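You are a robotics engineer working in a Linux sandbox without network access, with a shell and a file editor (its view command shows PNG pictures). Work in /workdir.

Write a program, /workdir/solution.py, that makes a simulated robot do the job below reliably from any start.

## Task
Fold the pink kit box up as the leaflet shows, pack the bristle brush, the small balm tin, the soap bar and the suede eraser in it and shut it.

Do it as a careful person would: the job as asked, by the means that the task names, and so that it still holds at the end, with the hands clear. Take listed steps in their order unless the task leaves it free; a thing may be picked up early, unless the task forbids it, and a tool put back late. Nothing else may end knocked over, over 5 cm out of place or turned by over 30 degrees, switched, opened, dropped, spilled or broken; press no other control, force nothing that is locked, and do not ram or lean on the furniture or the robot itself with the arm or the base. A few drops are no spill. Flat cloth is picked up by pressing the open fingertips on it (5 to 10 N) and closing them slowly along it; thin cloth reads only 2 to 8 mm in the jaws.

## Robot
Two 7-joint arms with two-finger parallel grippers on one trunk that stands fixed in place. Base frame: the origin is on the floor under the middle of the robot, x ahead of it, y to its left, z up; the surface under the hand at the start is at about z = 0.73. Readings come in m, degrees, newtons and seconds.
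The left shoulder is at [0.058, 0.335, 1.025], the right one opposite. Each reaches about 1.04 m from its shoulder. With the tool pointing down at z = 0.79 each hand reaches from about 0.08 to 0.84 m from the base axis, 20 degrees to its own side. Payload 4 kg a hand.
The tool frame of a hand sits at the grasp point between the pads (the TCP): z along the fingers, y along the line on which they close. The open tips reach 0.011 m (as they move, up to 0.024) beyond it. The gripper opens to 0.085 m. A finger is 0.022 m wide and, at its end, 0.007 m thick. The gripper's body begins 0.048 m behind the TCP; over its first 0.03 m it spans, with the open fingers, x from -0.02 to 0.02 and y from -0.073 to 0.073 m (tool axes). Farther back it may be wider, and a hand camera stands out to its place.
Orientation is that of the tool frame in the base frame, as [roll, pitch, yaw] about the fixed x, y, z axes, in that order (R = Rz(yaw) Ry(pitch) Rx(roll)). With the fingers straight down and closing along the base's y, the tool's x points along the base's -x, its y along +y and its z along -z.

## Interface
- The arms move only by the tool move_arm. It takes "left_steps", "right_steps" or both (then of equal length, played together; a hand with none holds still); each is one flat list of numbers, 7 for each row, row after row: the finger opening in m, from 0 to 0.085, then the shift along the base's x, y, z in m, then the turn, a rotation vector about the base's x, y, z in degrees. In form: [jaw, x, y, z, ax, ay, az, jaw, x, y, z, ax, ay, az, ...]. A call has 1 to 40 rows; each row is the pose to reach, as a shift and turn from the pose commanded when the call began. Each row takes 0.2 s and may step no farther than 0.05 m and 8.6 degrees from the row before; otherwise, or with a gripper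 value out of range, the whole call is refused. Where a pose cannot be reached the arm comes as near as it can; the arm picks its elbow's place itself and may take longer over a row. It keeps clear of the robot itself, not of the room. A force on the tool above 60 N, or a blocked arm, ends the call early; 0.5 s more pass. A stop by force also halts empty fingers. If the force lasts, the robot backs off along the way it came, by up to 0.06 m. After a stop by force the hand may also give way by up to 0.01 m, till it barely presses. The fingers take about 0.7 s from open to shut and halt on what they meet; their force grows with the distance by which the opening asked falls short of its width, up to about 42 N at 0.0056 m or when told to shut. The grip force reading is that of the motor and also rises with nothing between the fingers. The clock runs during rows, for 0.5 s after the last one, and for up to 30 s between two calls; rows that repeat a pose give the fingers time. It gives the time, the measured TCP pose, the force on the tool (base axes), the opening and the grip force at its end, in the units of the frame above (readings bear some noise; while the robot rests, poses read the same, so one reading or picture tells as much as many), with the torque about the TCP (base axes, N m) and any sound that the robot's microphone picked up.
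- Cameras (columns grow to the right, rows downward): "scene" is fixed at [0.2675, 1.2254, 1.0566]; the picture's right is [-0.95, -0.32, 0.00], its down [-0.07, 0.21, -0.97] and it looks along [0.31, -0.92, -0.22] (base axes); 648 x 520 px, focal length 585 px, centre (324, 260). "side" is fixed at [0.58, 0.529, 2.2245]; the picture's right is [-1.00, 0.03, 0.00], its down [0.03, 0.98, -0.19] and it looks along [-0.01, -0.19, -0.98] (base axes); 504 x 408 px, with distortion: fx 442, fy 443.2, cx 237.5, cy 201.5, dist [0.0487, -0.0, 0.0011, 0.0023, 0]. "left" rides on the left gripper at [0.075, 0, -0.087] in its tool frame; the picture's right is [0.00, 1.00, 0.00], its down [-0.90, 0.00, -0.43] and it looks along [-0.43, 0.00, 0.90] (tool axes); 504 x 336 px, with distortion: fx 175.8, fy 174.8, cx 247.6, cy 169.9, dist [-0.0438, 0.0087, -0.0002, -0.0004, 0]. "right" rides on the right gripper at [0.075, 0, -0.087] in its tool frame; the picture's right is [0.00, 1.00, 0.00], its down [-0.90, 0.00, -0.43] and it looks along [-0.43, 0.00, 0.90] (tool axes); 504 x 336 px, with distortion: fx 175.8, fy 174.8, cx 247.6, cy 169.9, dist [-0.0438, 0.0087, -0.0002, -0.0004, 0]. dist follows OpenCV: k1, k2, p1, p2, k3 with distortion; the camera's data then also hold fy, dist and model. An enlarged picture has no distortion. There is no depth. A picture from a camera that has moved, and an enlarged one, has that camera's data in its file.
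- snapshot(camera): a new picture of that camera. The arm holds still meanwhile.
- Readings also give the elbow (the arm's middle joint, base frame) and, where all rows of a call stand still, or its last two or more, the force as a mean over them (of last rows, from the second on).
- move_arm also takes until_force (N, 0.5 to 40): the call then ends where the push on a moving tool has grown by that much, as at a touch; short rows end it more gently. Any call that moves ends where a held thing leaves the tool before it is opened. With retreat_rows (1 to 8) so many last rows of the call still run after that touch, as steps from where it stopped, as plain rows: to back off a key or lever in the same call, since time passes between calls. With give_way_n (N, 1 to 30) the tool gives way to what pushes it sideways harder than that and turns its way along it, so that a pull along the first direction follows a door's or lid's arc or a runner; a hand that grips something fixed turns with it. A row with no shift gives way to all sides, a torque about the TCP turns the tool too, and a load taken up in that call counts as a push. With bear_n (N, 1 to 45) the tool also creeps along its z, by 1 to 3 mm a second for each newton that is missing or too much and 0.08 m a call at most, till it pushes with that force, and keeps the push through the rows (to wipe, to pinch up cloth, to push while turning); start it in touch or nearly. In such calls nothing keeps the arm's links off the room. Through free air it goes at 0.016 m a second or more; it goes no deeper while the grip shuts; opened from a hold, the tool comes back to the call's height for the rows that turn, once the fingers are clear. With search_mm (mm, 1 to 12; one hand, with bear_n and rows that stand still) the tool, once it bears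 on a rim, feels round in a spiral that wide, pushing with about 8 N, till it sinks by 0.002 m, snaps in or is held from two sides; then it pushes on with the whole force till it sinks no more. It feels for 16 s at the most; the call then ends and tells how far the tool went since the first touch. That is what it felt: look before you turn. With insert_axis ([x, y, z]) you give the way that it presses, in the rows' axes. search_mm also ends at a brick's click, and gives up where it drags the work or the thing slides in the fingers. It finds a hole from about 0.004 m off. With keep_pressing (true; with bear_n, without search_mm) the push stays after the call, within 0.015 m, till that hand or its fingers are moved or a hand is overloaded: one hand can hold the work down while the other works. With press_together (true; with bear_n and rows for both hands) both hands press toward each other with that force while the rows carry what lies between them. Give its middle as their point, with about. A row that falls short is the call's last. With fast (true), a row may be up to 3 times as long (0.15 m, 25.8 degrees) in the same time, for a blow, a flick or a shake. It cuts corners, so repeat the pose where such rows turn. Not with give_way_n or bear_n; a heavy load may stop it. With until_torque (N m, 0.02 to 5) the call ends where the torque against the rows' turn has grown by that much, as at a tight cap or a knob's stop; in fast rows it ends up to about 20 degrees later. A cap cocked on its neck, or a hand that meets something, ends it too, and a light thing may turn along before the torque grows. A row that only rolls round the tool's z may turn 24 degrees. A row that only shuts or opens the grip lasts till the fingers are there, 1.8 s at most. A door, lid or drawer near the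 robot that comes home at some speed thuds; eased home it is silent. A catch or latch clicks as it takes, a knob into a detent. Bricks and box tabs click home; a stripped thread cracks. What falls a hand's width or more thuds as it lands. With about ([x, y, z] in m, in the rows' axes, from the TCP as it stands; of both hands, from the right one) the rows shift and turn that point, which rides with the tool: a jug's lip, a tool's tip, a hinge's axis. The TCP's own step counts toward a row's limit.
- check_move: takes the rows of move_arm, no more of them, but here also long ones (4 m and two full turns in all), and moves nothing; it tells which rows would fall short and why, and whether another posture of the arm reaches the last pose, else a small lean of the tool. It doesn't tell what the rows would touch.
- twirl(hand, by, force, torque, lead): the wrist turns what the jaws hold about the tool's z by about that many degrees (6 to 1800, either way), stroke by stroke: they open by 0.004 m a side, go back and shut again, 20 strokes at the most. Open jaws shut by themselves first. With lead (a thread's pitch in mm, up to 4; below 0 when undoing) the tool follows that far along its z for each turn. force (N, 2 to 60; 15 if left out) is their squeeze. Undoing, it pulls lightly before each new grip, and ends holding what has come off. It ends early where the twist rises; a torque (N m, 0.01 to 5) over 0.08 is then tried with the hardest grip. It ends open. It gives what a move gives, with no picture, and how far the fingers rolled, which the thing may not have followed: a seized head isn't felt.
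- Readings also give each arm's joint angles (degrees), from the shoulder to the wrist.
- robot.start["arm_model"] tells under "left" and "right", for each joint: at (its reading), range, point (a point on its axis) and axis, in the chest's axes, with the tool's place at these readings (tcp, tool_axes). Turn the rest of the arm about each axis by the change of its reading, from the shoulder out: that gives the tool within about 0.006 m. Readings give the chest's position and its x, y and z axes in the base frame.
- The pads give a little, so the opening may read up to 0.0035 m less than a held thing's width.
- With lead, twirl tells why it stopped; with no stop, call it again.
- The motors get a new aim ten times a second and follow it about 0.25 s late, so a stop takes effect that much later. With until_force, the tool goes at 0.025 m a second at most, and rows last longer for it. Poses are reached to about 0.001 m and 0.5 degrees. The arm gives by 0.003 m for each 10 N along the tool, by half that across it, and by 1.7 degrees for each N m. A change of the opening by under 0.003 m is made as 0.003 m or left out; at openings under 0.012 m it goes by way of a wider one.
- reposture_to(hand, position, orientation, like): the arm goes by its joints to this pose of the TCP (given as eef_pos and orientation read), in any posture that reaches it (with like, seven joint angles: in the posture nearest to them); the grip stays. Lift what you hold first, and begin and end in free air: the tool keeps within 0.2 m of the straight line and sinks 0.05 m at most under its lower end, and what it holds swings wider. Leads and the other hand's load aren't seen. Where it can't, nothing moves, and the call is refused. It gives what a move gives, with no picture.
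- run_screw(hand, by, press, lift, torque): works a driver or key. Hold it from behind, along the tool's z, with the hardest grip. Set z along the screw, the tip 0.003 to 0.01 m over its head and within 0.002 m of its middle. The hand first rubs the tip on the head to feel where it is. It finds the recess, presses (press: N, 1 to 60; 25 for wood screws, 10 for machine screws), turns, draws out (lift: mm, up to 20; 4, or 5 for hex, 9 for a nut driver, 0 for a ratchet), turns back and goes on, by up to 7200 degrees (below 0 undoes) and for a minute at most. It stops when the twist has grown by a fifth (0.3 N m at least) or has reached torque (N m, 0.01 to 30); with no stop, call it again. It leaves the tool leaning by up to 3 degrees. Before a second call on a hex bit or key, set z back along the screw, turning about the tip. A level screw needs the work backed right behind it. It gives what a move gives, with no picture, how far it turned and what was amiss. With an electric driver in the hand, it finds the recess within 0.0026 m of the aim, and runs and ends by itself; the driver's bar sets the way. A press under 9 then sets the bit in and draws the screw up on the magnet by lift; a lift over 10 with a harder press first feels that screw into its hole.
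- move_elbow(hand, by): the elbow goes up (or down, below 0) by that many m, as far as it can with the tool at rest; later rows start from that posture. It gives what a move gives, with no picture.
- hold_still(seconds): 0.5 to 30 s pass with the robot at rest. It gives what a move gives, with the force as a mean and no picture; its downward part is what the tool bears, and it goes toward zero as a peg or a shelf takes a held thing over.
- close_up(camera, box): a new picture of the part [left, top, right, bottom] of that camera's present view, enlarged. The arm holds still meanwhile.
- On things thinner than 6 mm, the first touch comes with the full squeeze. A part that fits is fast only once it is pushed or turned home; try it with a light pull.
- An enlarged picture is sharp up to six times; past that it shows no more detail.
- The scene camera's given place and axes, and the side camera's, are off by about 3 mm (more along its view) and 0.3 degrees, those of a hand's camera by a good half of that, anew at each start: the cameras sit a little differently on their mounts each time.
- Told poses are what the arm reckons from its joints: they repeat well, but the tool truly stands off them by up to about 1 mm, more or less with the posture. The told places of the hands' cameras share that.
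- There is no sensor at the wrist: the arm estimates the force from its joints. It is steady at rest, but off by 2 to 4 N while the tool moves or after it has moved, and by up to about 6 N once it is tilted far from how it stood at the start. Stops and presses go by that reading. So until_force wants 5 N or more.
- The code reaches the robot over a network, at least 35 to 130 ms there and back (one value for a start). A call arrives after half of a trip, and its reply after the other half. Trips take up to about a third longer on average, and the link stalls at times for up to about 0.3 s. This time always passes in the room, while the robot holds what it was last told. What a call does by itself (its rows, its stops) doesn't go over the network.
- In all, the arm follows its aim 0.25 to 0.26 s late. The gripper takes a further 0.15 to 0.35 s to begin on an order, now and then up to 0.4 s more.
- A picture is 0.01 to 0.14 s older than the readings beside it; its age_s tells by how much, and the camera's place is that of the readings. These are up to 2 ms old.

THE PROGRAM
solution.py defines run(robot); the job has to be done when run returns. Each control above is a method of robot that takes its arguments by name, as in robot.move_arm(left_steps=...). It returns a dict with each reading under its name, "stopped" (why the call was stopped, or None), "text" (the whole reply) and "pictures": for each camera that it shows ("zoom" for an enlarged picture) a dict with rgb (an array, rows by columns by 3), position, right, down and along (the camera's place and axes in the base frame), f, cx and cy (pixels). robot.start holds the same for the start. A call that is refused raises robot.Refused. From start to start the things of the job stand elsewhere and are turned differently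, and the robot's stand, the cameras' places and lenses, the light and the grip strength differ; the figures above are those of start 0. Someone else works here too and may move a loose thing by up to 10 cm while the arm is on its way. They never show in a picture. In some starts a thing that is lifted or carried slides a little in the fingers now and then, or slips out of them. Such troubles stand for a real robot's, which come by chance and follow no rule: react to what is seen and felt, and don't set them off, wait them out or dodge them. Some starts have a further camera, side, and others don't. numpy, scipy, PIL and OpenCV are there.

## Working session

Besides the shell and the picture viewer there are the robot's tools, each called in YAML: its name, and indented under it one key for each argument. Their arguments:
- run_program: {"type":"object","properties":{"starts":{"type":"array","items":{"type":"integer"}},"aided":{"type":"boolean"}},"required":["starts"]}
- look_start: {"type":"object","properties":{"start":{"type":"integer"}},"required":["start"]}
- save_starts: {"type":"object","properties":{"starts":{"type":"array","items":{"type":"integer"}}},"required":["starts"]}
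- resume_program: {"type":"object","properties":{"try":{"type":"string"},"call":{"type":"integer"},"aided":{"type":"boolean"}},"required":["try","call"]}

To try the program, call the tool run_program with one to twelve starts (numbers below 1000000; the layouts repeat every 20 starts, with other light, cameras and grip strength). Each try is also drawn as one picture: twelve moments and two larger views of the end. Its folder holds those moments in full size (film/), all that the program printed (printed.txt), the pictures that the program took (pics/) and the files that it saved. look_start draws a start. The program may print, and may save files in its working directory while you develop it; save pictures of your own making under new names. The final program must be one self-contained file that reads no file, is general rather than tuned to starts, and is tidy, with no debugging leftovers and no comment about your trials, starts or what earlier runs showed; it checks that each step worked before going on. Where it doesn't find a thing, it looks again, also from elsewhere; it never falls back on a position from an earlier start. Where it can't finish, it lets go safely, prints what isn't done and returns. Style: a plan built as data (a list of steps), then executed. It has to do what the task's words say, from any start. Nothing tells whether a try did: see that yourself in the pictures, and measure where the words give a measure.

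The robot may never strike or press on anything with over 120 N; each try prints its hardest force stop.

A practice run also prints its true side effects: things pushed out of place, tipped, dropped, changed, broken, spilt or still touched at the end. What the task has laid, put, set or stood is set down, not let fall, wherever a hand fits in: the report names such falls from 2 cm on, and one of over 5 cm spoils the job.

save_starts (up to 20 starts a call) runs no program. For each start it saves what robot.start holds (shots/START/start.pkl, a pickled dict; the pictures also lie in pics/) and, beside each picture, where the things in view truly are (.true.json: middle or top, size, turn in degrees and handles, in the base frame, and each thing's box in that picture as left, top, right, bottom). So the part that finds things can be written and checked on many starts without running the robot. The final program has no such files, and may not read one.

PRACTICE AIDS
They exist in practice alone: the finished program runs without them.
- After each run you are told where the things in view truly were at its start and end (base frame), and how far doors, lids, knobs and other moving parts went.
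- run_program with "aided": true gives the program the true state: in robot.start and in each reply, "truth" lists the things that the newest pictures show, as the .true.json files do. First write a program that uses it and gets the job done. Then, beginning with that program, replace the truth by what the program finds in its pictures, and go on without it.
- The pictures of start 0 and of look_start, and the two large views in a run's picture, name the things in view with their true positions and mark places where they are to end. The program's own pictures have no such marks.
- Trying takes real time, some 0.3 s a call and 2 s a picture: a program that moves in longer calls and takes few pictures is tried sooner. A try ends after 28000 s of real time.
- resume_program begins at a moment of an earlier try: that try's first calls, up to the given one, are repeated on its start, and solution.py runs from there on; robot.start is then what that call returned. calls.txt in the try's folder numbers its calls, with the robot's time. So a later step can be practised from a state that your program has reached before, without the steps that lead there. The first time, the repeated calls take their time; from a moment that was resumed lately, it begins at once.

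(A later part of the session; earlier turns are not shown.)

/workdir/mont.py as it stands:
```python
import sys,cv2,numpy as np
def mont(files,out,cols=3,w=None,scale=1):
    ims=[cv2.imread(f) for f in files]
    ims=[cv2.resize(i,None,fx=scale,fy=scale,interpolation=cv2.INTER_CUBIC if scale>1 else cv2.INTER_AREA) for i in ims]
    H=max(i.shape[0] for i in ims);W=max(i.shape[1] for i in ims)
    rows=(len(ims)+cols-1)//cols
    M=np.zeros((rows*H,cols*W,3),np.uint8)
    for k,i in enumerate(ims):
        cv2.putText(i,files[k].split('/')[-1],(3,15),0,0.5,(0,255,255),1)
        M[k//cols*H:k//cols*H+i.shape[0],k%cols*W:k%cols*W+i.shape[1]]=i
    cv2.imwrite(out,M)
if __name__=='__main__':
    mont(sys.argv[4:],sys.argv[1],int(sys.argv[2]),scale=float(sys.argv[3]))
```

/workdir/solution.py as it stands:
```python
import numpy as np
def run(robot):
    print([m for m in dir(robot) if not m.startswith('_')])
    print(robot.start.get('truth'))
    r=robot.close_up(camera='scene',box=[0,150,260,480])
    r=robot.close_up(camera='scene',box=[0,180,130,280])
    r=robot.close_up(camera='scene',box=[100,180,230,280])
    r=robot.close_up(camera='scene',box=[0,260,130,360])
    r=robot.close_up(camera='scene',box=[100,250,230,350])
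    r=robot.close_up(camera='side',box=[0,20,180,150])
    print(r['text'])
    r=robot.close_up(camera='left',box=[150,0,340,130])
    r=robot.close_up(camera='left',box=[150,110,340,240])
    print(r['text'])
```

View /workdir/v/a.png

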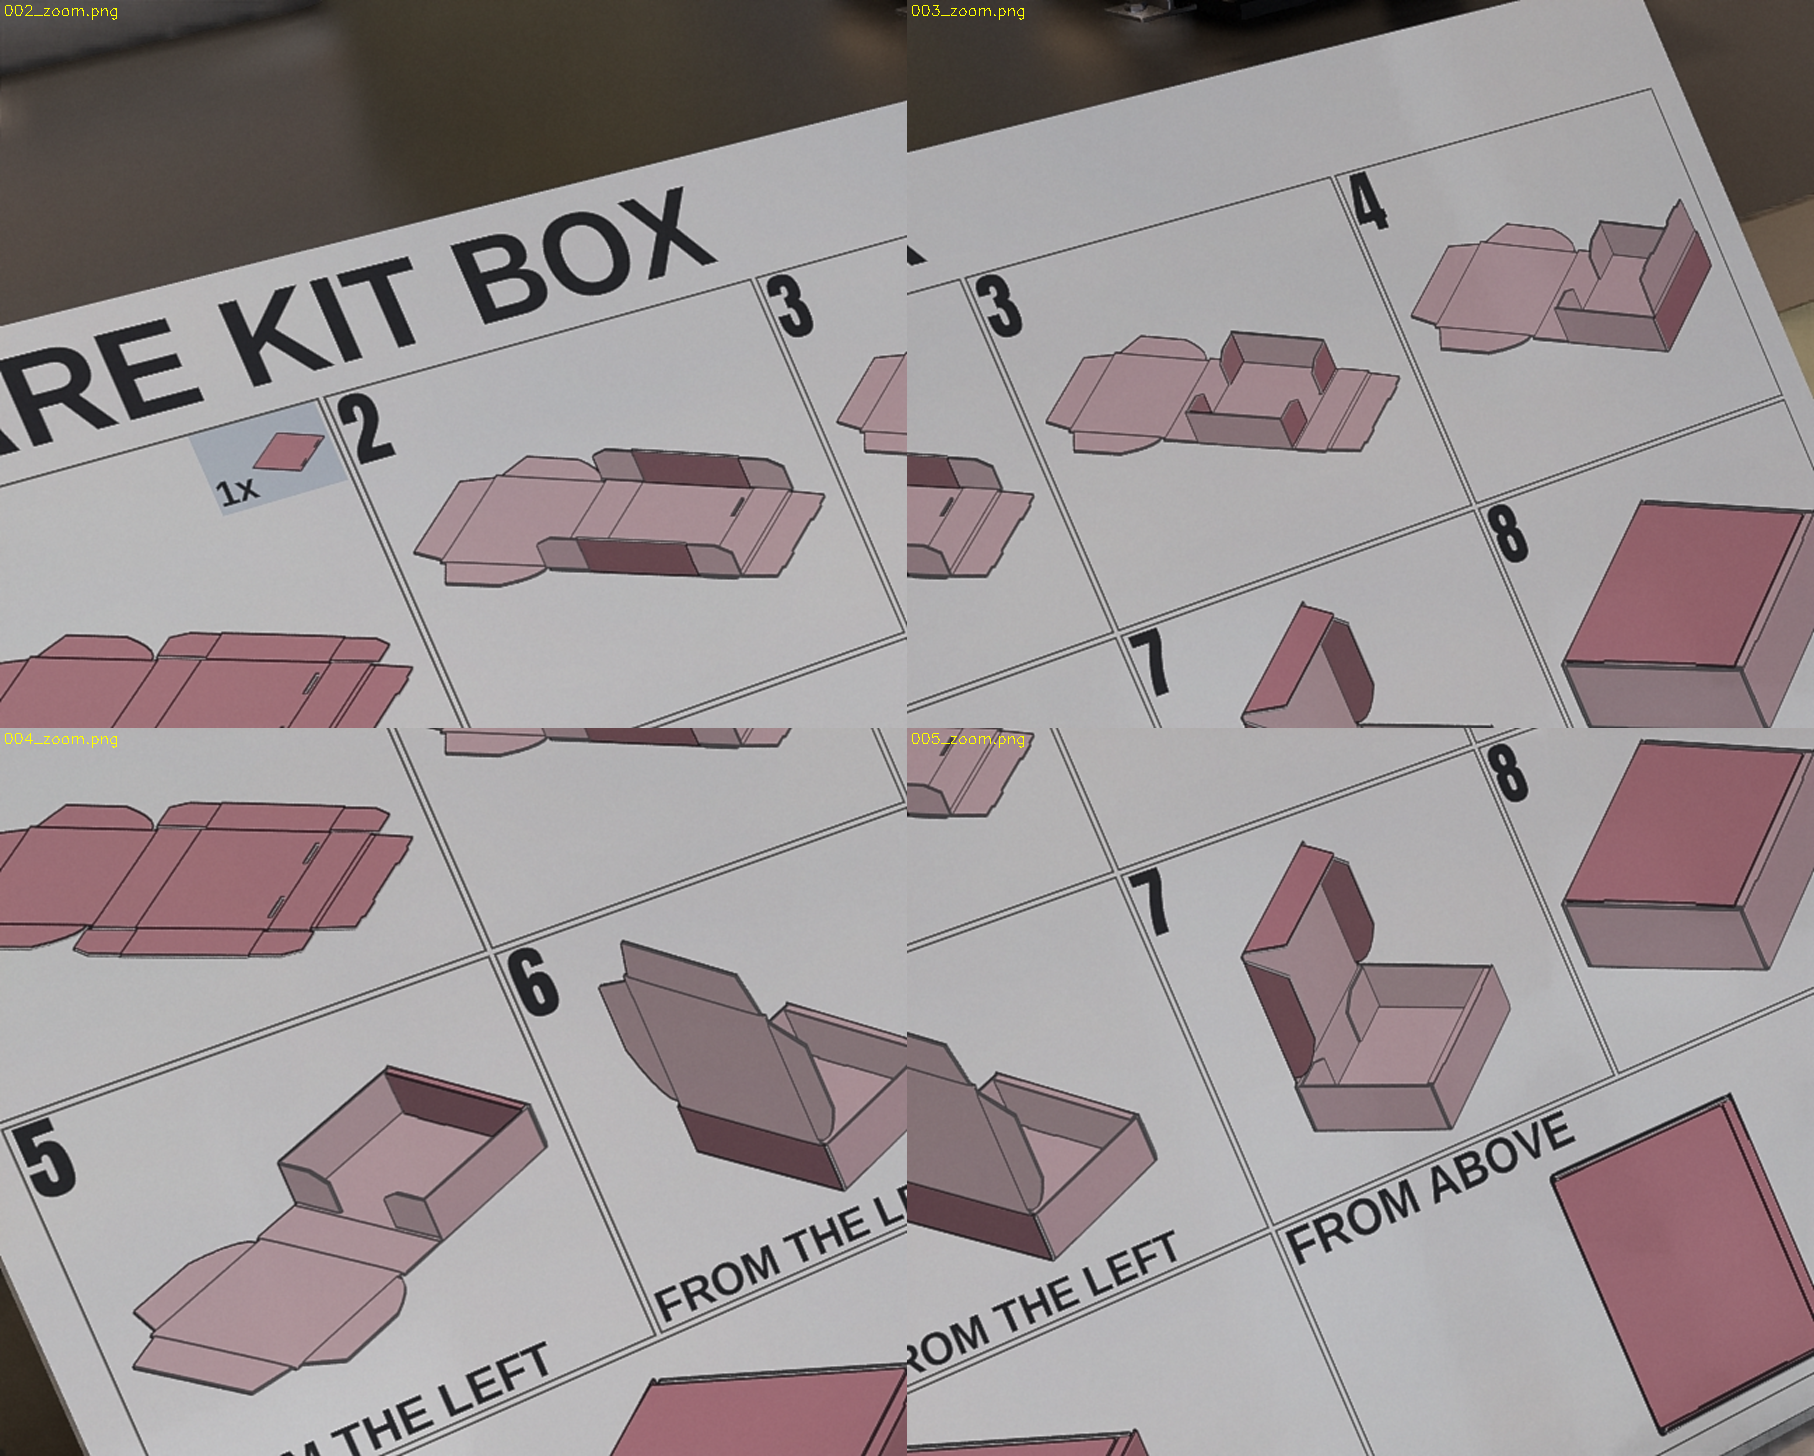

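View /workdir/v/b.png

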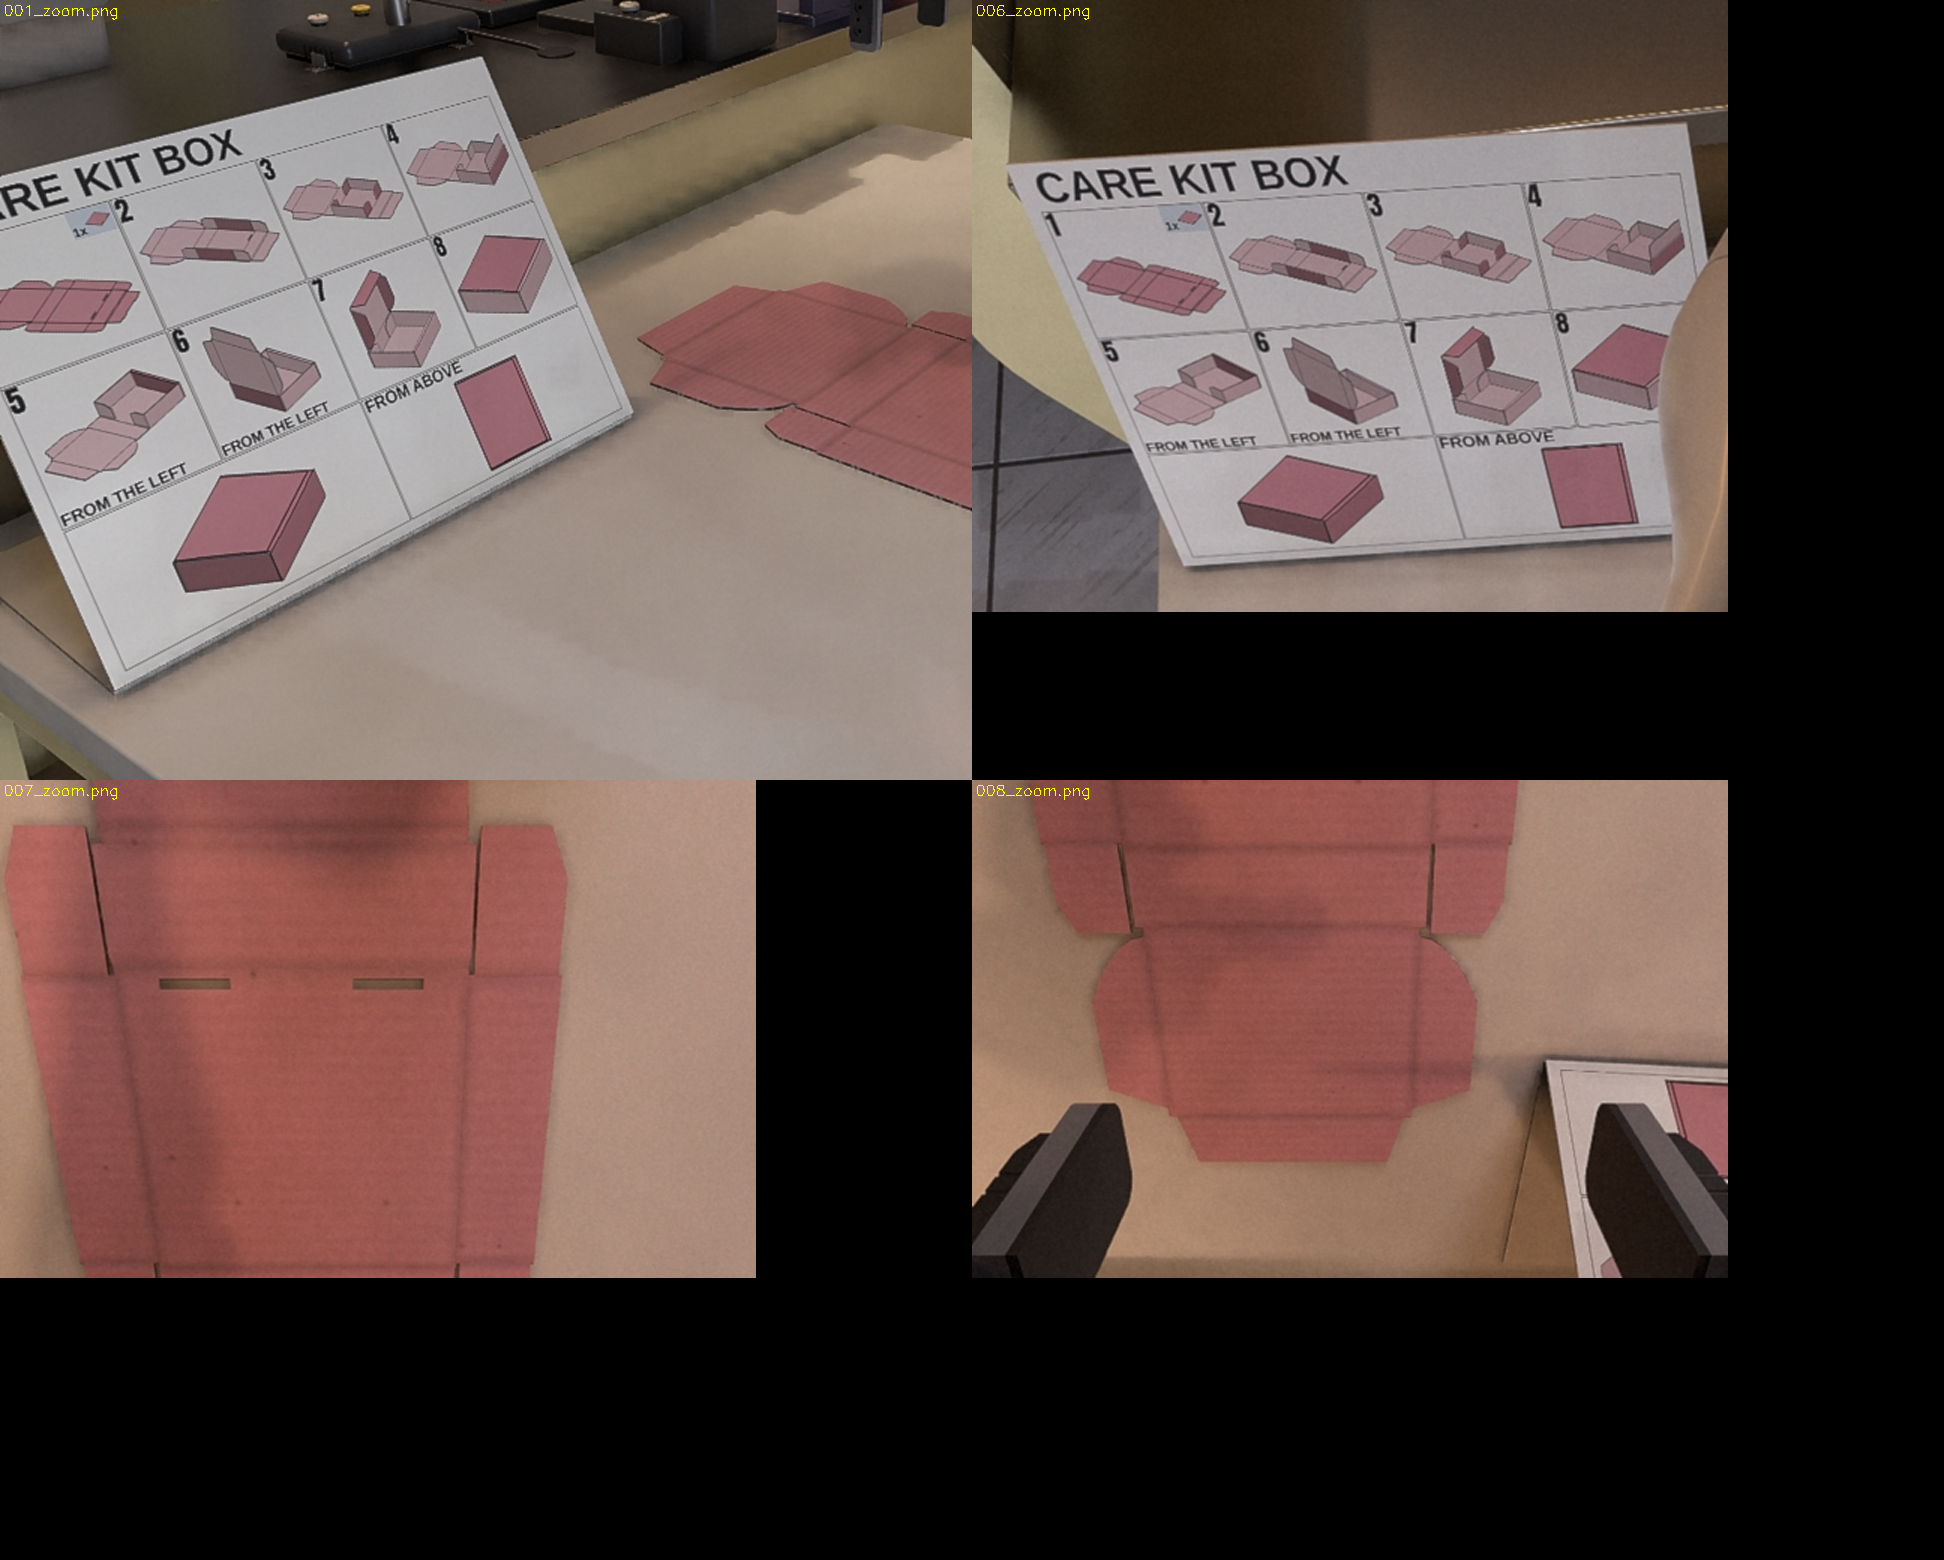

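```bash
cd /workdir; cat > lib0.py <<'E'
import numpy as np, cv2, json, time
from scipy.spatial.transform import Rotation as Rot, Slerp
np.set_printoptions(precision=4, suppress=True, linewidth=200)
A=lambda *v: np.array(v,float)
def unit(v):
    v=np.asarray(v,float); return v/np.linalg.norm(v)
def rot(axis,deg): return Rot.from_rotvec(unit(axis)*np.radians(deg)).as_matrix()
X,Y,Z=np.eye(3)
def frame(z,x):
    z=unit(z); x=unit(np.asarray(x,float)-z*np.dot(x,z)); return np.column_stack([x,np.cross(z,x),z])
class Rig:
    def __init__(s,robot):
        s.robot=robot; s.r=robot.start; s.cmd={}; s.jaw={}; s.n=0; s.T={}
        for h in ('left','right'):
            s.sync(h); s.jaw[h]=min(0.085,max(0,s.r[h+'_gripper_width']))
        s.note(s.r)
    def note(s,r):
        for t in r.get('truth') or []: s.T[t['name'].replace('pink kit box ','')]=t
    def pose(s,h):
        return A(*s.r[h+'_eef_pos']),Rot.from_euler('xyz',s.r[h+'_orientation'],degrees=True).as_matrix()
    def sync(s,h): s.cmd[h]=s.pose(h)
    def force(s,h): return A(*s.r[h+'_contact_force'])
    def call(s,name,**k):
        r=getattr(s.robot,name)(**k); s.n+=1; s.note(r)
        if 'left_eef_pos' in r: s.r=r
        return r
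    def move(s,left=None,right=None,step=0.04,turn=8.0,**opt):
        """left/right: lists of (p,R,jaw) with None for unchanged"""
        W={h:w for h,w in (('left',left),('right',right)) if w is not None}
        cur={h:(*s.cmd[h],s.jaw[h]) for h in W}
        rows={h:[] for h in W}
        for i in range(max(len(w) for w in W.values())):
            nxt={}
            for h,w in W.items():
                t=w[min(i,len(w)-1)]; t=tuple(t)+(None,)*(3-len(t))
                nxt[h]=tuple(c if v is None else v for c,v in zip(cur[h],t))
            rv={h:Rot.from_matrix(nxt[h][1]@cur[h][1].T).as_rotvec() for h in W}
            n=int(max(1,max(np.ceil(max(np.linalg.norm(nxt[h][0]-cur[h][0])/step,np.degrees(np.linalg.norm(rv[h]))/turn)-1e-6) for h in W)))
            for h in W:
                for k in range(1,n+1):
                    f=k/n
                    rows[h].append((cur[h][0]+f*(nxt[h][0]-cur[h][0]),Rot.from_rotvec(rv[h]*f).as_matrix()@cur[h][1],nxt[h][2]))
            cur=nxt
        N=len(next(iter(rows.values())))
        for a in range(0,N,40):
            k={}
            for h in W:
                p0,R0=s.cmd[h]
                k[h+'_steps']=[float(v) for p,R,j in rows[h][a:a+40] for v in (j,*(p-p0),*Rot.from_matrix(R@R0.T).as_rotvec(degrees=True))]
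            r=s.call('move_arm',**k,**opt)
            for h in W:
                p,R,j=rows[h][a:a+40][-1]; s.cmd[h]=(p,R); s.jaw[h]=j
            if r['stopped'] or 'bear_n' in opt:
                for h in W: s.sync(h)
                if r['stopped']: print('   STOP',r['stopped']); break
        return r
    def show(s,tag,hands=('left','right')):
        o=f'[{s.n}] {tag} t={s.r["time"]:.1f}'
        for h in hands:
            p,R=s.pose(h)
            o+=f' | {h[0]} {p} err{np.round((p-s.cmd[h][0])*1000,1)} F{s.force(h)} w{s.r[h+"_gripper_width"]}'
        print(o)
    def angles(s):
        print('    ',{k:t['now'] for k,t in s.T.items() if 'now' in t and abs(t['now'])>0.5},s.T['pink kit box']['centre'],s.T['pink kit box']['yaw'],s.T['pink kit box']['tilt'])
    def zoom(s,cam,p,half=0.1):
        c=s.pics[cam] if hasattr(s,'pics') else s.robot.start['pictures'][cam]
        d=np.asarray(p)-c['position']; z=d@c['along']
        u=c['cx']+c['f']*(d@c['right'])/z; v=c['cy']+c['f']*(d@c['down'])/z; k=c['f']*half/z
        H,Wd=c['rgb'].shape[:2]
        return s.call('close_up',camera=cam,box=[int(max(0,u-k)),int(max(0,v-k*.8)),int(min(Wd,u+k)),int(min(H,v+k*.8))])
E
cat > e1.py <<'E'
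def run(robot):
    g=Rig(robot); c=A(*g.T['pink kit box']['centre']); c[2]=0.73
    D=frame(-Z,-X)
    t0=time.time()
    r=g.move(left=[(c+A(0,0.04,0.06),rot(X,-20)@D,0.0)],right=[(c+A(0,-0.16,0.2),D,0.085),(c+A(0,-0.16,0.05),D,0.085)])
    print(time.time()-t0, list(r['pictures']), r['text'])
    g.show('a')
    r=g.move(left=[(c+A(0,0.04,0.0),)],until_force=6,step=0.005); g.show('touch'); print(r['text'][:300], r['stopped'])
    r=g.move(left=[(None,),(None,),(None,)],bear_n=15,keep_pressing=True); g.show('press'); print(r['text'][:600])
    g.zoom('scene',c+A(0,-0.05,0.1),0.22)
    g.zoom('scene',c+A(0,-0.16,0.04),0.06)
    g.angles()
E
cat lib0.py e1.py > solution.py
```

```text
(no output)
```

run_program:
  starts: [19]
  aided: true

```text
start 19: the program ran to its end; ended at 7 s after 5 calls; force stops 0; side effects: ck box is still touched; picture: runs/003_start19/film.png
truly, at the start (base frame, m): pink kit box middle [0.435, 0.155, 0.731], turned -90.0 degrees; bristle brush middle [0.505, -0.16, 0.749], turned -90.0 degrees; pink kit box inside top [0.437, 0.155, 0.733], turned -90.0 degrees; small balm tin middle [0.43, -0.095, 0.748], turned -90.0 degrees; soap bar middle [0.425, -0.188, 0.748], turned -86.0 degrees; suede eraser middle [0.352, -0.13, 0.747], turned -95.0 degrees; goods board middle [0.43, -0.14, 0.734], turned -90.0 degrees; pink kit box front wall middle [0.334, 0.155, 0.731], turned to -0.0 degrees (shut 90.0, open 0.0); pink kit box back wall middle [0.537, 0.155, 0.731], turned to -0.0 degrees (shut 90.0, open 0.0); pink kit box right side middle [0.435, 0.039, 0.731], turned to 0.0 degrees (shut 90.0, open 0.0); pink kit box left side middle [0.435, 0.271, 0.731], turned to 0.0 degrees (shut 90.0, open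 0.0); pink kit box wall top middle [0.306, 0.155, 0.731], turned to -0.0 degrees (shut 90.0, open 0.0); pink kit box right back ear middle [0.536, 0.039, 0.731], turned to 0.0 degrees (shut 90.0, open 0.0); pink kit box right front ear middle [0.333, 0.039, 0.731], turned to -0.0 degrees (shut 90.0, open 0.0); pink kit box inner wall middle [0.279, 0.155, 0.731], turned to 0.0 degrees (shut 90.0, open 0.0); pink kit box left front ear middle [0.333, 0.271, 0.731], turned to -0.0 degrees (shut 90.0, open 0.0)
truly, at the end (base frame, m): pink kit box middle [0.435, 0.155, 0.731], turned -90.0 degrees; bristle brush middle [0.505, -0.16, 0.749], turned -90.0 degrees; pink kit box inside top [0.437, 0.155, 0.733], turned -90.0 degrees; small balm tin middle [0.43, -0.095, 0.748], turned -90.0 degrees; soap bar middle [0.425, -0.188, 0.748], turned -86.0 degrees; suede eraser middle [0.352, -0.13, 0.747], turned -95.0 degrees; pink kit box right side middle [0.435, 0.039, 0.731], turned to 0.0 degrees (shut 90.0, open 0.0); pink kit box left side middle [0.435, 0.271, 0.731], turned to 0.0 degrees (shut 90.0, open 0.0); pink kit box front wall middle [0.334, 0.155, 0.731], turned to -0.0 degrees (shut 90.0, open 0.0); pink kit box back wall middle [0.537, 0.155, 0.731], turned to 0.0 degrees (shut 90.0, open 0.0); pink kit box right back ear middle [0.536, 0.039, 0.731], turned to 0.0 degrees (shut 90.0, open 0.0); pink kit box right front ear middle [0.333, 0.039, 0.732], turned to -0.0 degrees (shut 90.0, open 0.0); pink kit box left back ear middle [0.536, 0.271, 0.731], turned to 0.0 degrees (shut 90.0, open 0.0); pink kit box left front ear middle [0.333, 0.271, 0.731], turned to 0.0 degrees (shut 90.0, open 0.0); pink kit box wall top middle [0.306, 0.155, 0.732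], turned to -0.0 degrees (shut 90.0, open 0.0); goods board middle [0.43, -0.14, 0.734], turned -90.0 degrees
truly, parts that move: pink kit box front wall turns from 90 (shut) to 0 (open) degrees: -0 at the start, -0 to -0 on the way, -0 at the end; pink kit box back wall turns from 90 (shut) to 0 (open) degrees: -0 at the start, -0 to -0 on the way, 0 at the end; pink kit box right side turns from 90 (shut) to 0 (open) degrees: 0 at the start, 0 to 0 on the way, 0 at the end; pink kit box left side turns from 90 (shut) to 0 (open) degrees: 0 at the start, 0 to 0 on the way, 0 at the end; pink kit box wall top turns from 90 (shut) to 0 (open) degrees: -0 at the start, -0 to -0 on the way, -0 at the end; pink kit box right back ear turns from 90 (shut) to 0 (open) degrees: 0 at the start, 0 to 0 on the way, 0 at the end; pink kit box right front ear turns from 90 (shut) to 0 (open) degrees: -0 at the start, -0 to -0 on the way, -0 at the end; pink kit box inner wall turns from 90 (shut) to 0 (open) degrees: 0 at the start, 0 to 0 on the way, 0 at the end
tact_force: [-1.4, 1.1, 2.5]
left_ft_torque: [-0.06, -0.1, 0.29]
left_gripper_width: 0.0
left_grip_force: 28.3
left_joint angles: [-24.2, 44.0, -41.3, 118.7, 18.6, 23.7, 155.7]
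left_elbow: [0.3211, 0.4551, 1.3299]
right_eef_pos: [0.4357, -0.0053, 0.7808]
right_orientation: [-180.0, 0.0, 180.0]
right_contact_force: [0.4, -0.1, -0.5]
right_ft_torque: [-0.14, -0.08, -0.03]
right_gripper_width: 0.0852
right_grip_force: 0.2
right_joint angles: [18.4, 50.6, -37.6, 94.5, 39.0, 48.7, 107.5]
right_elbow: [0.3682, -0.2351, 1.295]
left joints allow a turn about the tool's z of: [70.0, -360.0]
right joints allow a turn about the tool's z of: [360.0, -90.0]
chest position: [-0.0002, -0.0001, 1.0247]
chest axes: [[1.0, 0.0, 0.0], [0.0, 1.0, 0.0], [0.0, 0.0, 1.0]]
[1] a t=3.5 | l [0.4344 0.1948 0.7902] err[-0.6 -0.2  0.2] F[-1.4  1.1  2.5] w0.0 | r [ 0.4357 -0.0053  0.7808] err[ 0.7 -0.3  0.8] F[ 0.4 -0.1 -0.5] w0.0852
   STOP stopped in row 9 (left hand): the force on the tool changed by as much as was asked; the commanded pose now lies on the row's line, as far along as the tool got
[2] touch t=5.8 | l [0.435  0.1946 0.7566] err[0. 0. 0.] F[-0.1 -0.3  5. ] w0.0 | r [ 0.4356 -0.0053  0.7808] err[ 0.6 -0.3  0.8] F[-0.5 -0.1 -0.5] w0.0852
time: 5.8
left_eef_pos: [0.435, 0.1946, 0.7566]
left_orientation: [-159.9, -0.1, 180.0]
left_contact_force: [-0.1, -0.3, 5.0]
left_ft_torque: [0.21, 0.18, 0.09]
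left_gripper_width: 0.0
left_grip_force: 28.7
left_joint angles: [-21.5, 48.0, -37.3, 119.3, 21.5, 18.7, 154.6]
left_elbow: [0.3459, 0.4501 stopped in row 9 (left hand): the force on the tool changed by as much as was asked; the commanded pose now lies on the row's line, as far along as the tool got
[3] press t=7.0 | l [0.435  0.1945 0.7558] err[0. 0. 0.] F[-2.9  2.8 15.7] w0.0 | r [ 0.4355 -0.0053  0.7808] err[ 0.5 -0.3  0.8] F[-0.5 -0.1 -0.3] w0.0852
time: 7.0
left_eef_pos: [0.435, 0.1945, 0.7558]
left_orientation: [-160.0, 0.0, 180.0]
left_contact_force: [-2.9, 2.8, 15.7]
left_mean force: [-2.17, 2.08, 12.63]
left_still pressing with: 15
left_ft_torque: [0.19, 0.21, 0.08]
left_gripper_width: 0.0
left_grip_force: 28.7
left_joint angles: [-21.3, 48.0, -37.1, 119.3, 21.6, 18.5, 154.4]
left_elbow: [0.3472, 0.4489, 1.3089]
right_eef_pos: [0.4355, -0.0053, 0.7808]
right_orientation: [-180.0, 0.1, 180.0]
right_contact_force: [-0.5, -0.1, -0.3]
right_mean force: [-0.52, -0.13, -0.39]
right_ft_torque: [-0.11, -0.3, 0.05]
right_gripper_width: 0.085
     {} [0.435, 0.155, 0.731] -90.0 0
```

```bash
cd /workdir; head -c 300 runs/003_start19/printed.txt; ls runs/003_start19/pics runs/003_start19/film; python3 mont.py v/a.png 2 1.2 runs/003_start19/pics/*zoom.png
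```

```text
3.445652723312378 [] time: 3.5
left_eef_pos: [0.4344, 0.1948, 0.7902]
left_orientation: [-159.9, -0.1, 180.0]
left_contact_force: [-1.4, 1.1, 2.5]
left_ft_torque: [-0.06, -0.1, 0.29]
left_gripper_width: 0.0
left_grip_force: 28.3
left_joint angles: [-24.2, 44.0, -41.3, 118.7, 18.6, 23.7, 155.7]
left_runs/003_start19/film:
00_0s.png
01_0s.png
02_0s.png
03_6s.png
04_6s.png
05_6s.png
06_6s.png
07_6s.png
08_6s.png
09_7s.png
10_7s.png
11_7s.png

runs/003_start19/pics:
000_left.json
000_left.png
000_right.json
000_right.png
000_scene.json
000_scene.png
000_side.json
000_side.png
005_zoom.json
005_zoom.png
006_zoom.json
006_zoom.png
```

View /workdir/v/a.png

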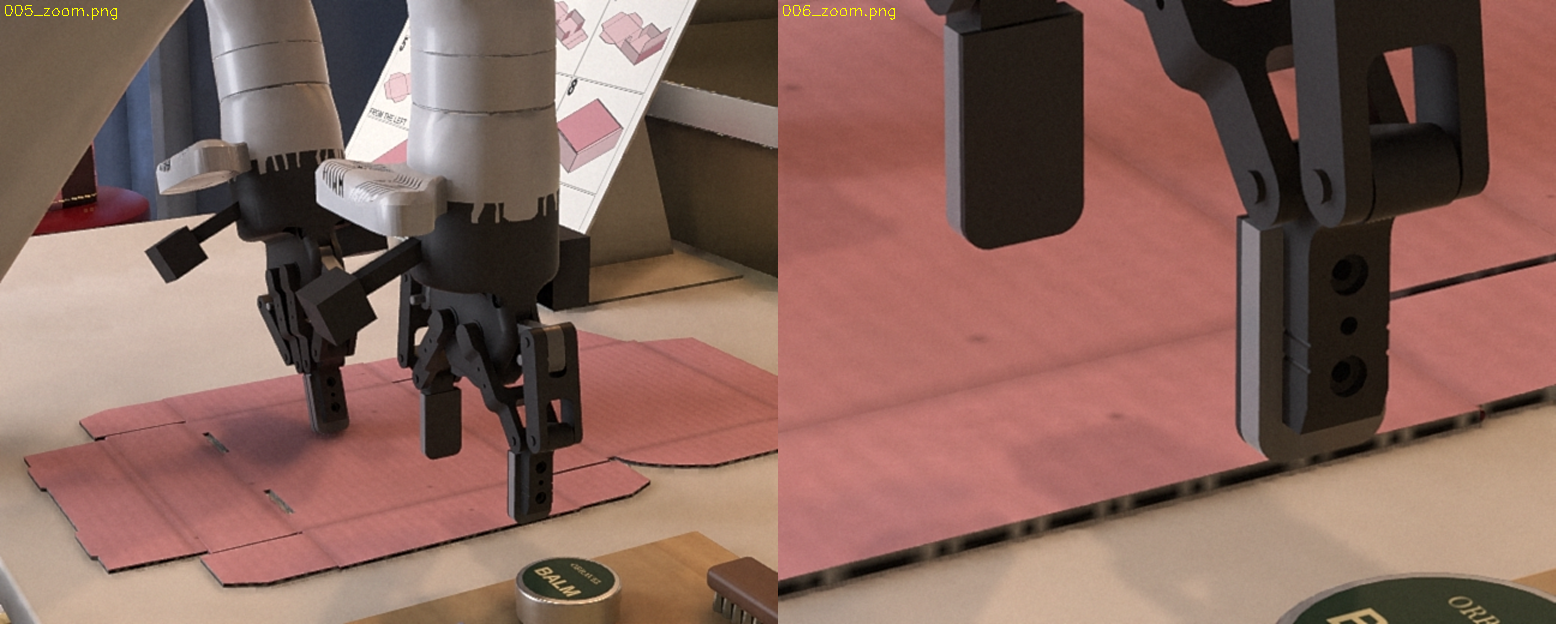

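```bash
cd /workdir; cat >> lib0.py <<'E'
def tip_len(w): return 0.011-0.044+np.sqrt(0.0575**2-(w/2-0.0055)**2)
def tcp(point,R,w,side=0,x=0.0,back=0.0):
    """TCP position that puts the inner tip edge of finger `side` (tool y sign) at point"""
    return point-R@A(x,side*w/2,tip_len(w)-back)
E
cat > e1.py <<'E'
def run(robot):
    g=Rig(robot); c=A(*g.T['pink kit box']['centre']); c[2]=0.73
    D=frame(-Z,-X)
    R=rot(X,12)@D; w=0.03
    P=lambda y,z:(tcp(c+A(0,y,z),R,w,-1),R,w)
    r=g.move(left=[(c+A(0,0.07,0.04),rot(X,-20)@D,0.0)],right=[P(-0.148,0.15),P(-0.148,0.012)])
    r=g.move(left=[(c+A(0,0.07,0.0),)],until_force=6,step=0.005); g.show('touch')
    r=g.move(left=[(None,),(None,),(None,)],bear_n=20,keep_pressing=True); g.show('press')
    g.move(right=[P(-0.148,-0.01)],until_force=5,step=0.002); g.show('table',['right'])
    z0=g.pose('right')[0][2]-P(0,0)[0][2]; print('z0',z0,'truth' in g.r)
    z0+=0.001
    g.move(right=[P(-0.148,z0)]); g.show('up',['right'])
    g.move(right=[P(-0.13,z0)],until_force=5,step=0.002); g.show('edge')
    y0=g.pose('right')[0][1]-P(0,0)[0][1]; print('y0',y0)
    g.zoom('scene',c+A(0,-0.14,0.01),0.06);g.angles()
    L=-0.0915-y0-0.001
    for a in [10,20,40,60,90]:
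        g.move(right=[P(-0.0915-L*np.cos(np.radians(b)),z0+L*np.sin(np.radians(b))-0.006*max(0,b-30)/60) for b in (a-5,a)]); g.show(str(a)); g.angles()
    g.zoom('scene',c+A(0,-0.05,0.05),0.18);g.angles()
    g.move(right=[P(-0.16,0.045)]); g.show('off');  g.zoom('scene',c+A(0,-0.05,0.05),0.18);g.angles()
E
cat lib0.py e1.py > solution.py
```

```text
(no output)
```

run_program:
  starts: [19]
  aided: true

```text
start 19: the program ran to its end; ended at 17 s after 15 calls; force stops 0; side effects: ck box is still touched; picture: runs/004_start19/film.png
truly, at the start (base frame, m): pink kit box middle [0.435, 0.155, 0.731], turned -90.0 degrees; bristle brush middle [0.505, -0.16, 0.749], turned -90.0 degrees; pink kit box inside top [0.437, 0.155, 0.733], turned -90.0 degrees; small balm tin middle [0.43, -0.095, 0.748], turned -90.0 degrees; soap bar middle [0.425, -0.188, 0.748], turned -86.0 degrees; suede eraser middle [0.352, -0.13, 0.747], turned -95.0 degrees; goods board middle [0.43, -0.14, 0.734], turned -90.0 degrees; pink kit box front wall middle [0.334, 0.155, 0.731], turned to -0.0 degrees (shut 90.0, open 0.0); pink kit box back wall middle [0.537, 0.155, 0.731], turned to -0.0 degrees (shut 90.0, open 0.0); pink kit box right side middle [0.435, 0.039, 0.731], turned to 0.0 degrees (shut 90.0, open 0.0); pink kit box left side middle [0.435, 0.271, 0.731], turned to 0.0 degrees (shut 90.0, open 0.0); pink kit box wall top middle [0.306, 0.155, 0.731], turned to -0.0 degrees (shut 90.0, open 0.0); pink kit box right back ear middle [0.536, 0.039, 0.731], turned to 0.0 degrees (shut 90.0, open 0.0); pink kit box right front ear middle [0.333, 0.039, 0.731], turned to -0.0 degrees (shut 90.0, open 0.0); pink kit box inner wall middle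 [0.279, 0.155, 0.731], turned to 0.0 degrees (shut 90.0, open 0.0); pink kit box left front ear middle [0.333, 0.271, 0.731], turned to -0.0 degrees (shut 90.0, open 0.0)
truly, at the end (base frame, m): pink kit box middle [0.435, 0.155, 0.731], turned -90.0 degrees; bristle brush middle [0.505, -0.16, 0.749], turned -90.0 degrees; pink kit box inside top [0.437, 0.155, 0.733], turned -90.0 degrees; small balm tin middle [0.43, -0.095, 0.748], turned -90.0 degrees; soap bar middle [0.425, -0.188, 0.748], turned -86.0 degrees; suede eraser middle [0.352, -0.13, 0.747], turned -95.0 degrees; pink kit box left side middle [0.436, 0.271, 0.731], turned to 0.0 degrees (shut 90.0, open 0.0); pink kit box right side middle [0.435, 0.039, 0.731], turned to -0.0 degrees (shut 90.0, open 0.0); pink kit box left back ear middle [0.536, 0.271, 0.731], turned to 0.0 degrees (shut 90.0, open 0.0); pink kit box left front ear middle [0.333, 0.271, 0.732], turned to -0.0 degrees (shut 90.0, open 0.0); pink kit box front wall middle [0.334, 0.155, 0.732], turned to 0.0 degrees (shut 90.0, open 0.0); pink kit box back wall middle [0.537, 0.155, 0.731], turned to 0.0 degrees (shut 90.0, open 0.0); pink kit box right back ear middle [0.536, 0.039, 0.732], turned to 0.0 degrees (shut 90.0, open 0.0); pink kit box right front ear middle [0.333, 0.039, 0.732], turned to 0.0 degrees (shut 90.0, open 0.0); pink kit box wall top middle [0.306, 0.155, 0.732], turned to -0.0 degrees (shut 90.0, open 0.0); goods board middle [0.43, -0.14, 0.734], turned -90.0 degrees
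truly, parts that move: pink kit box front wall turns from 90 (shut) to 0 (open) degrees: -0 at the start, -0 to -0 on the way, 0 at the end; pink kit box back wall turns from 90 (shut) to 0 (open) degrees: -0 at the start, -0 to -0 on the way, 0 at the end; pink kit box right side turns from 90 (shut) to 0 (open) degrees: 0 at the start, 0 to 0 on the way, -0 at the end; pink kit box left side turns from 90 (shut) to 0 (open) degrees: 0 at the start, 0 to 0 on the way, 0 at the end; pink kit box wall top turns from 90 (shut) to 0 (open) degrees: -0 at the start, -0 to -0 on the way, -0 at the end; pink kit box right back ear turns from 90 (shut) to 0 (open) degrees: 0 at the start, 0 to 0 on the way, 0 at the end; pink kit box right front ear turns from 90 (shut) to 0 (open) degrees: -0 at the start, -0 to -0 on the way, 0 at the end; pink kit box inner wall turns from 90 (shut) to 0 (open) degrees: 0 at the start, 0 to 0 on the way, -0 at the end
   STOP stopped in row 5 (left hand): the force on the tool changed by as much as was asked; the commanded pose now lies on the row's line, as far along as the tool got
[2] touch t=4.5 | l [0.4352 0.2251 0.7567] err[0. 0. 0.] F[-0.3  1.4  4.5] w0.0 | r [0.4346 0.0167 0.7682] err[-0.4 -0.  -0.1] F[ 0.2 -1.5  0.3] w0.0296
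[3] press t=5.7 | l [0.435  0.2248 0.7557] err[0. 0. 0.] F[-2.7  5.4 17.6] w0.0 | r [0.4344 0.0167 0.7683] err[-0.6 -0.  -0. ] F[ 0.3 -1.5  0.3] w0.0296
   STOP stopped in row 7 (right hand): the force on the tool changed by as much as was asked; the commanded pose now lies on the row's line, as far along as the tool got
[4] table t=7.7 | r [0.4338 0.0164 0.7573] err[0. 0. 0.] F[0.8 0.3 0.6] w0.0296
z0 0.0009896528659973924 True
[5] up t=8.5 | r [0.4349 0.0164 0.7584] err[-0.1 -0.3  0.1] F[-0.6  0.1  0.7] w0.0296
   STOP stopped in row 7 (right hand): the force on the tool changed by as much as was asked; the commanded pose now lies on the row's line, as far along as the tool got
[6] edge t=10.5 | l [0.4351 0.2247 0.7556] err[ 0.1 -0.1 -0.1] F[-3.2  5.5 20.6] w0.0 | r [0.4359 0.0263 0.7591] err[0. 0. 0.] F[-0.8  1.2  2.6] w0.0296
y0 -0.13844267199982713
     {} [0.435, 0.155, 0.731] -90.0 0
[8] 10 t=11.5 | l [0.4351 0.2246 0.7556] err[ 0.1 -0.2 -0.1] F[-3.2  5.7 20.6] w0.0 | r [0.4345 0.027  0.7646] err[-0.5 -1.  -1.7] F[-1.8  0.1  0. ] w0.0296
     {} [0.435, 0.155, 0.731] -90.0 0
[9] 20 t=12.4 | l [0.4351 0.2246 0.7557] err[ 0.1 -0.2  0. ] F[-2.8  5.7 18.4] w0.0 | r [0.4352 0.0291 0.7734] err[ 0.2 -1.  -0.6] F[-1.2  0.6  0.7] w0.0296
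     {} [0.435, 0.155, 0.731] -90.0 0
[10] 40 t=13.4 | l [0.4351 0.2246 0.7557] err[ 0.1 -0.2  0. ] F[-2.7  5.5 18.2] w0.0 | r [0.4344 0.037  0.7858] err[-0.6 -1.  -1. ] F[-1.7  0.1  0.1] w0.0296
     {} [0.435, 0.155, 0.731] -90.0 0
[11] 60 t=14.3 | l [0.4351 0.2245 0.7557] err[ 0.1 -0.3  0. ] F[-2.8  5.5 18.3] w0.0 | r [0.4349 0.0497 0.7943] err[-0.1 -0.6 -0.8] F[-0.4 -0.1 -0.9] w0.0296
     {} [0.435, 0.155, 0.731] -90.0 0
[12] 90 t=15.3 | l [0.4352 0.2245 0.7557] err[ 0.2 -0.3  0. ] F[-2.6  5.2 18.2] w0.0 | r [0.4352 0.0726 0.7974] err[ 0.2 -0.6 -0.8] F[-0.3  0.8 -0.8] w0.0296
     {} [0.435, 0.155, 0.731] -90.0 0
     {} [0.435, 0.155, 0.731] -90.0 0
[14] off t=17.0 | l [0.4352 0.2244 0.7557] err[ 0.2 -0.4  0. ] F[-2.6  5.4 17.9] w0.0 | r [0.435  0.005  0.7997] err[ 0.   0.3 -1.6] F[-0.2  0.3 -2.1] w0.0296
     {} [0.435, 0.155, 0.731] -90.0 0
```

```bash
cd /workdir; ls runs/004_start19/pics/*zoom.png; python3 mont.py v/a.png 2 1.0 $(ls runs/004_start19/pics/*zoom.png | head -2)
```

```text
runs/004_start19/pics/008_zoom.png
runs/004_start19/pics/015_zoom.png
runs/004_start19/pics/018_zoom.png
```

View /workdir/v/a.png

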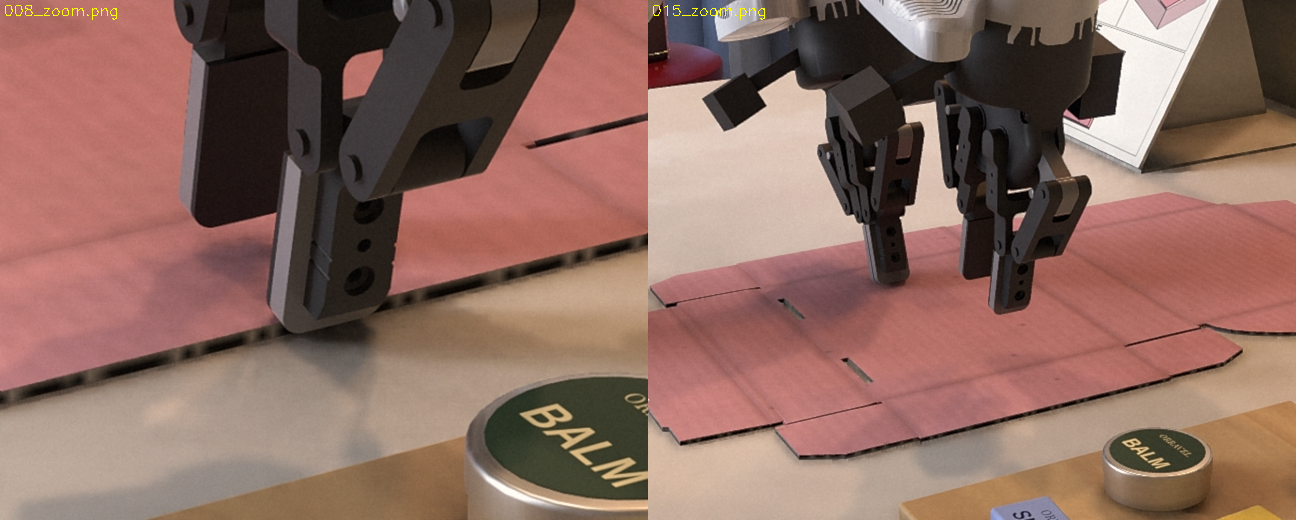

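```bash
cd /workdir; cat > e1.py <<'E'
def run(robot):
    g=Rig(robot); c=A(*g.T['pink kit box']['centre']); c[2]=0.73
    D=frame(-Z,-X)
    R=rot(X,4)@D; w=0.03
    P=lambda y,z:(tcp(c+A(0,y,z),R,w,-1),R,w)
    r=g.move(left=[(c+A(0,0.07,0.04),rot(X,-20)@D,0.0)],right=[P(-0.148,0.15),P(-0.148,0.012)])
    r=g.move(left=[(c+A(0,0.07,0.0),)],until_force=6,step=0.005)
    r=g.move(left=[(None,),(None,),(None,)],bear_n=20,keep_pressing=True); g.show('press')
    g.move(right=[P(-0.148,-0.01)],until_force=5,step=0.002); g.show('table',['right'])
    z0=g.pose('right')[0][2]-P(0,0)[0][2]; print('z0',z0,'truth' in g.r)
    g.move(right=[P(-0.1375,z0)],step=0.002); g.show('edge')
    g.zoom('scene',c+A(0,-0.14,0.01),0.06);g.angles()
    L=0.046
    for a in [10,20,40,60,90]:
        g.move(right=[P(-0.0915-L*np.cos(np.radians(b)),z0+L*np.sin(np.radians(b))-0.006*max(0,b-30)/60) for b in (a-5,a)]); g.show(str(a),['right']); g.angles()
    g.zoom('scene',c+A(0,-0.05,0.05),0.18);g.angles()
    g.move(right=[P(-0.16,0.045)]); g.show('off',['right']);  g.angles()
E
cat lib0.py e1.py > solution.py; sed -i "s/print('   STOP',r\['stopped'\])/print('   STOP',r['stopped'][:75])/" lib0.py;cat lib0.py e1.py > solution.py
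```

```text
(no output)
```

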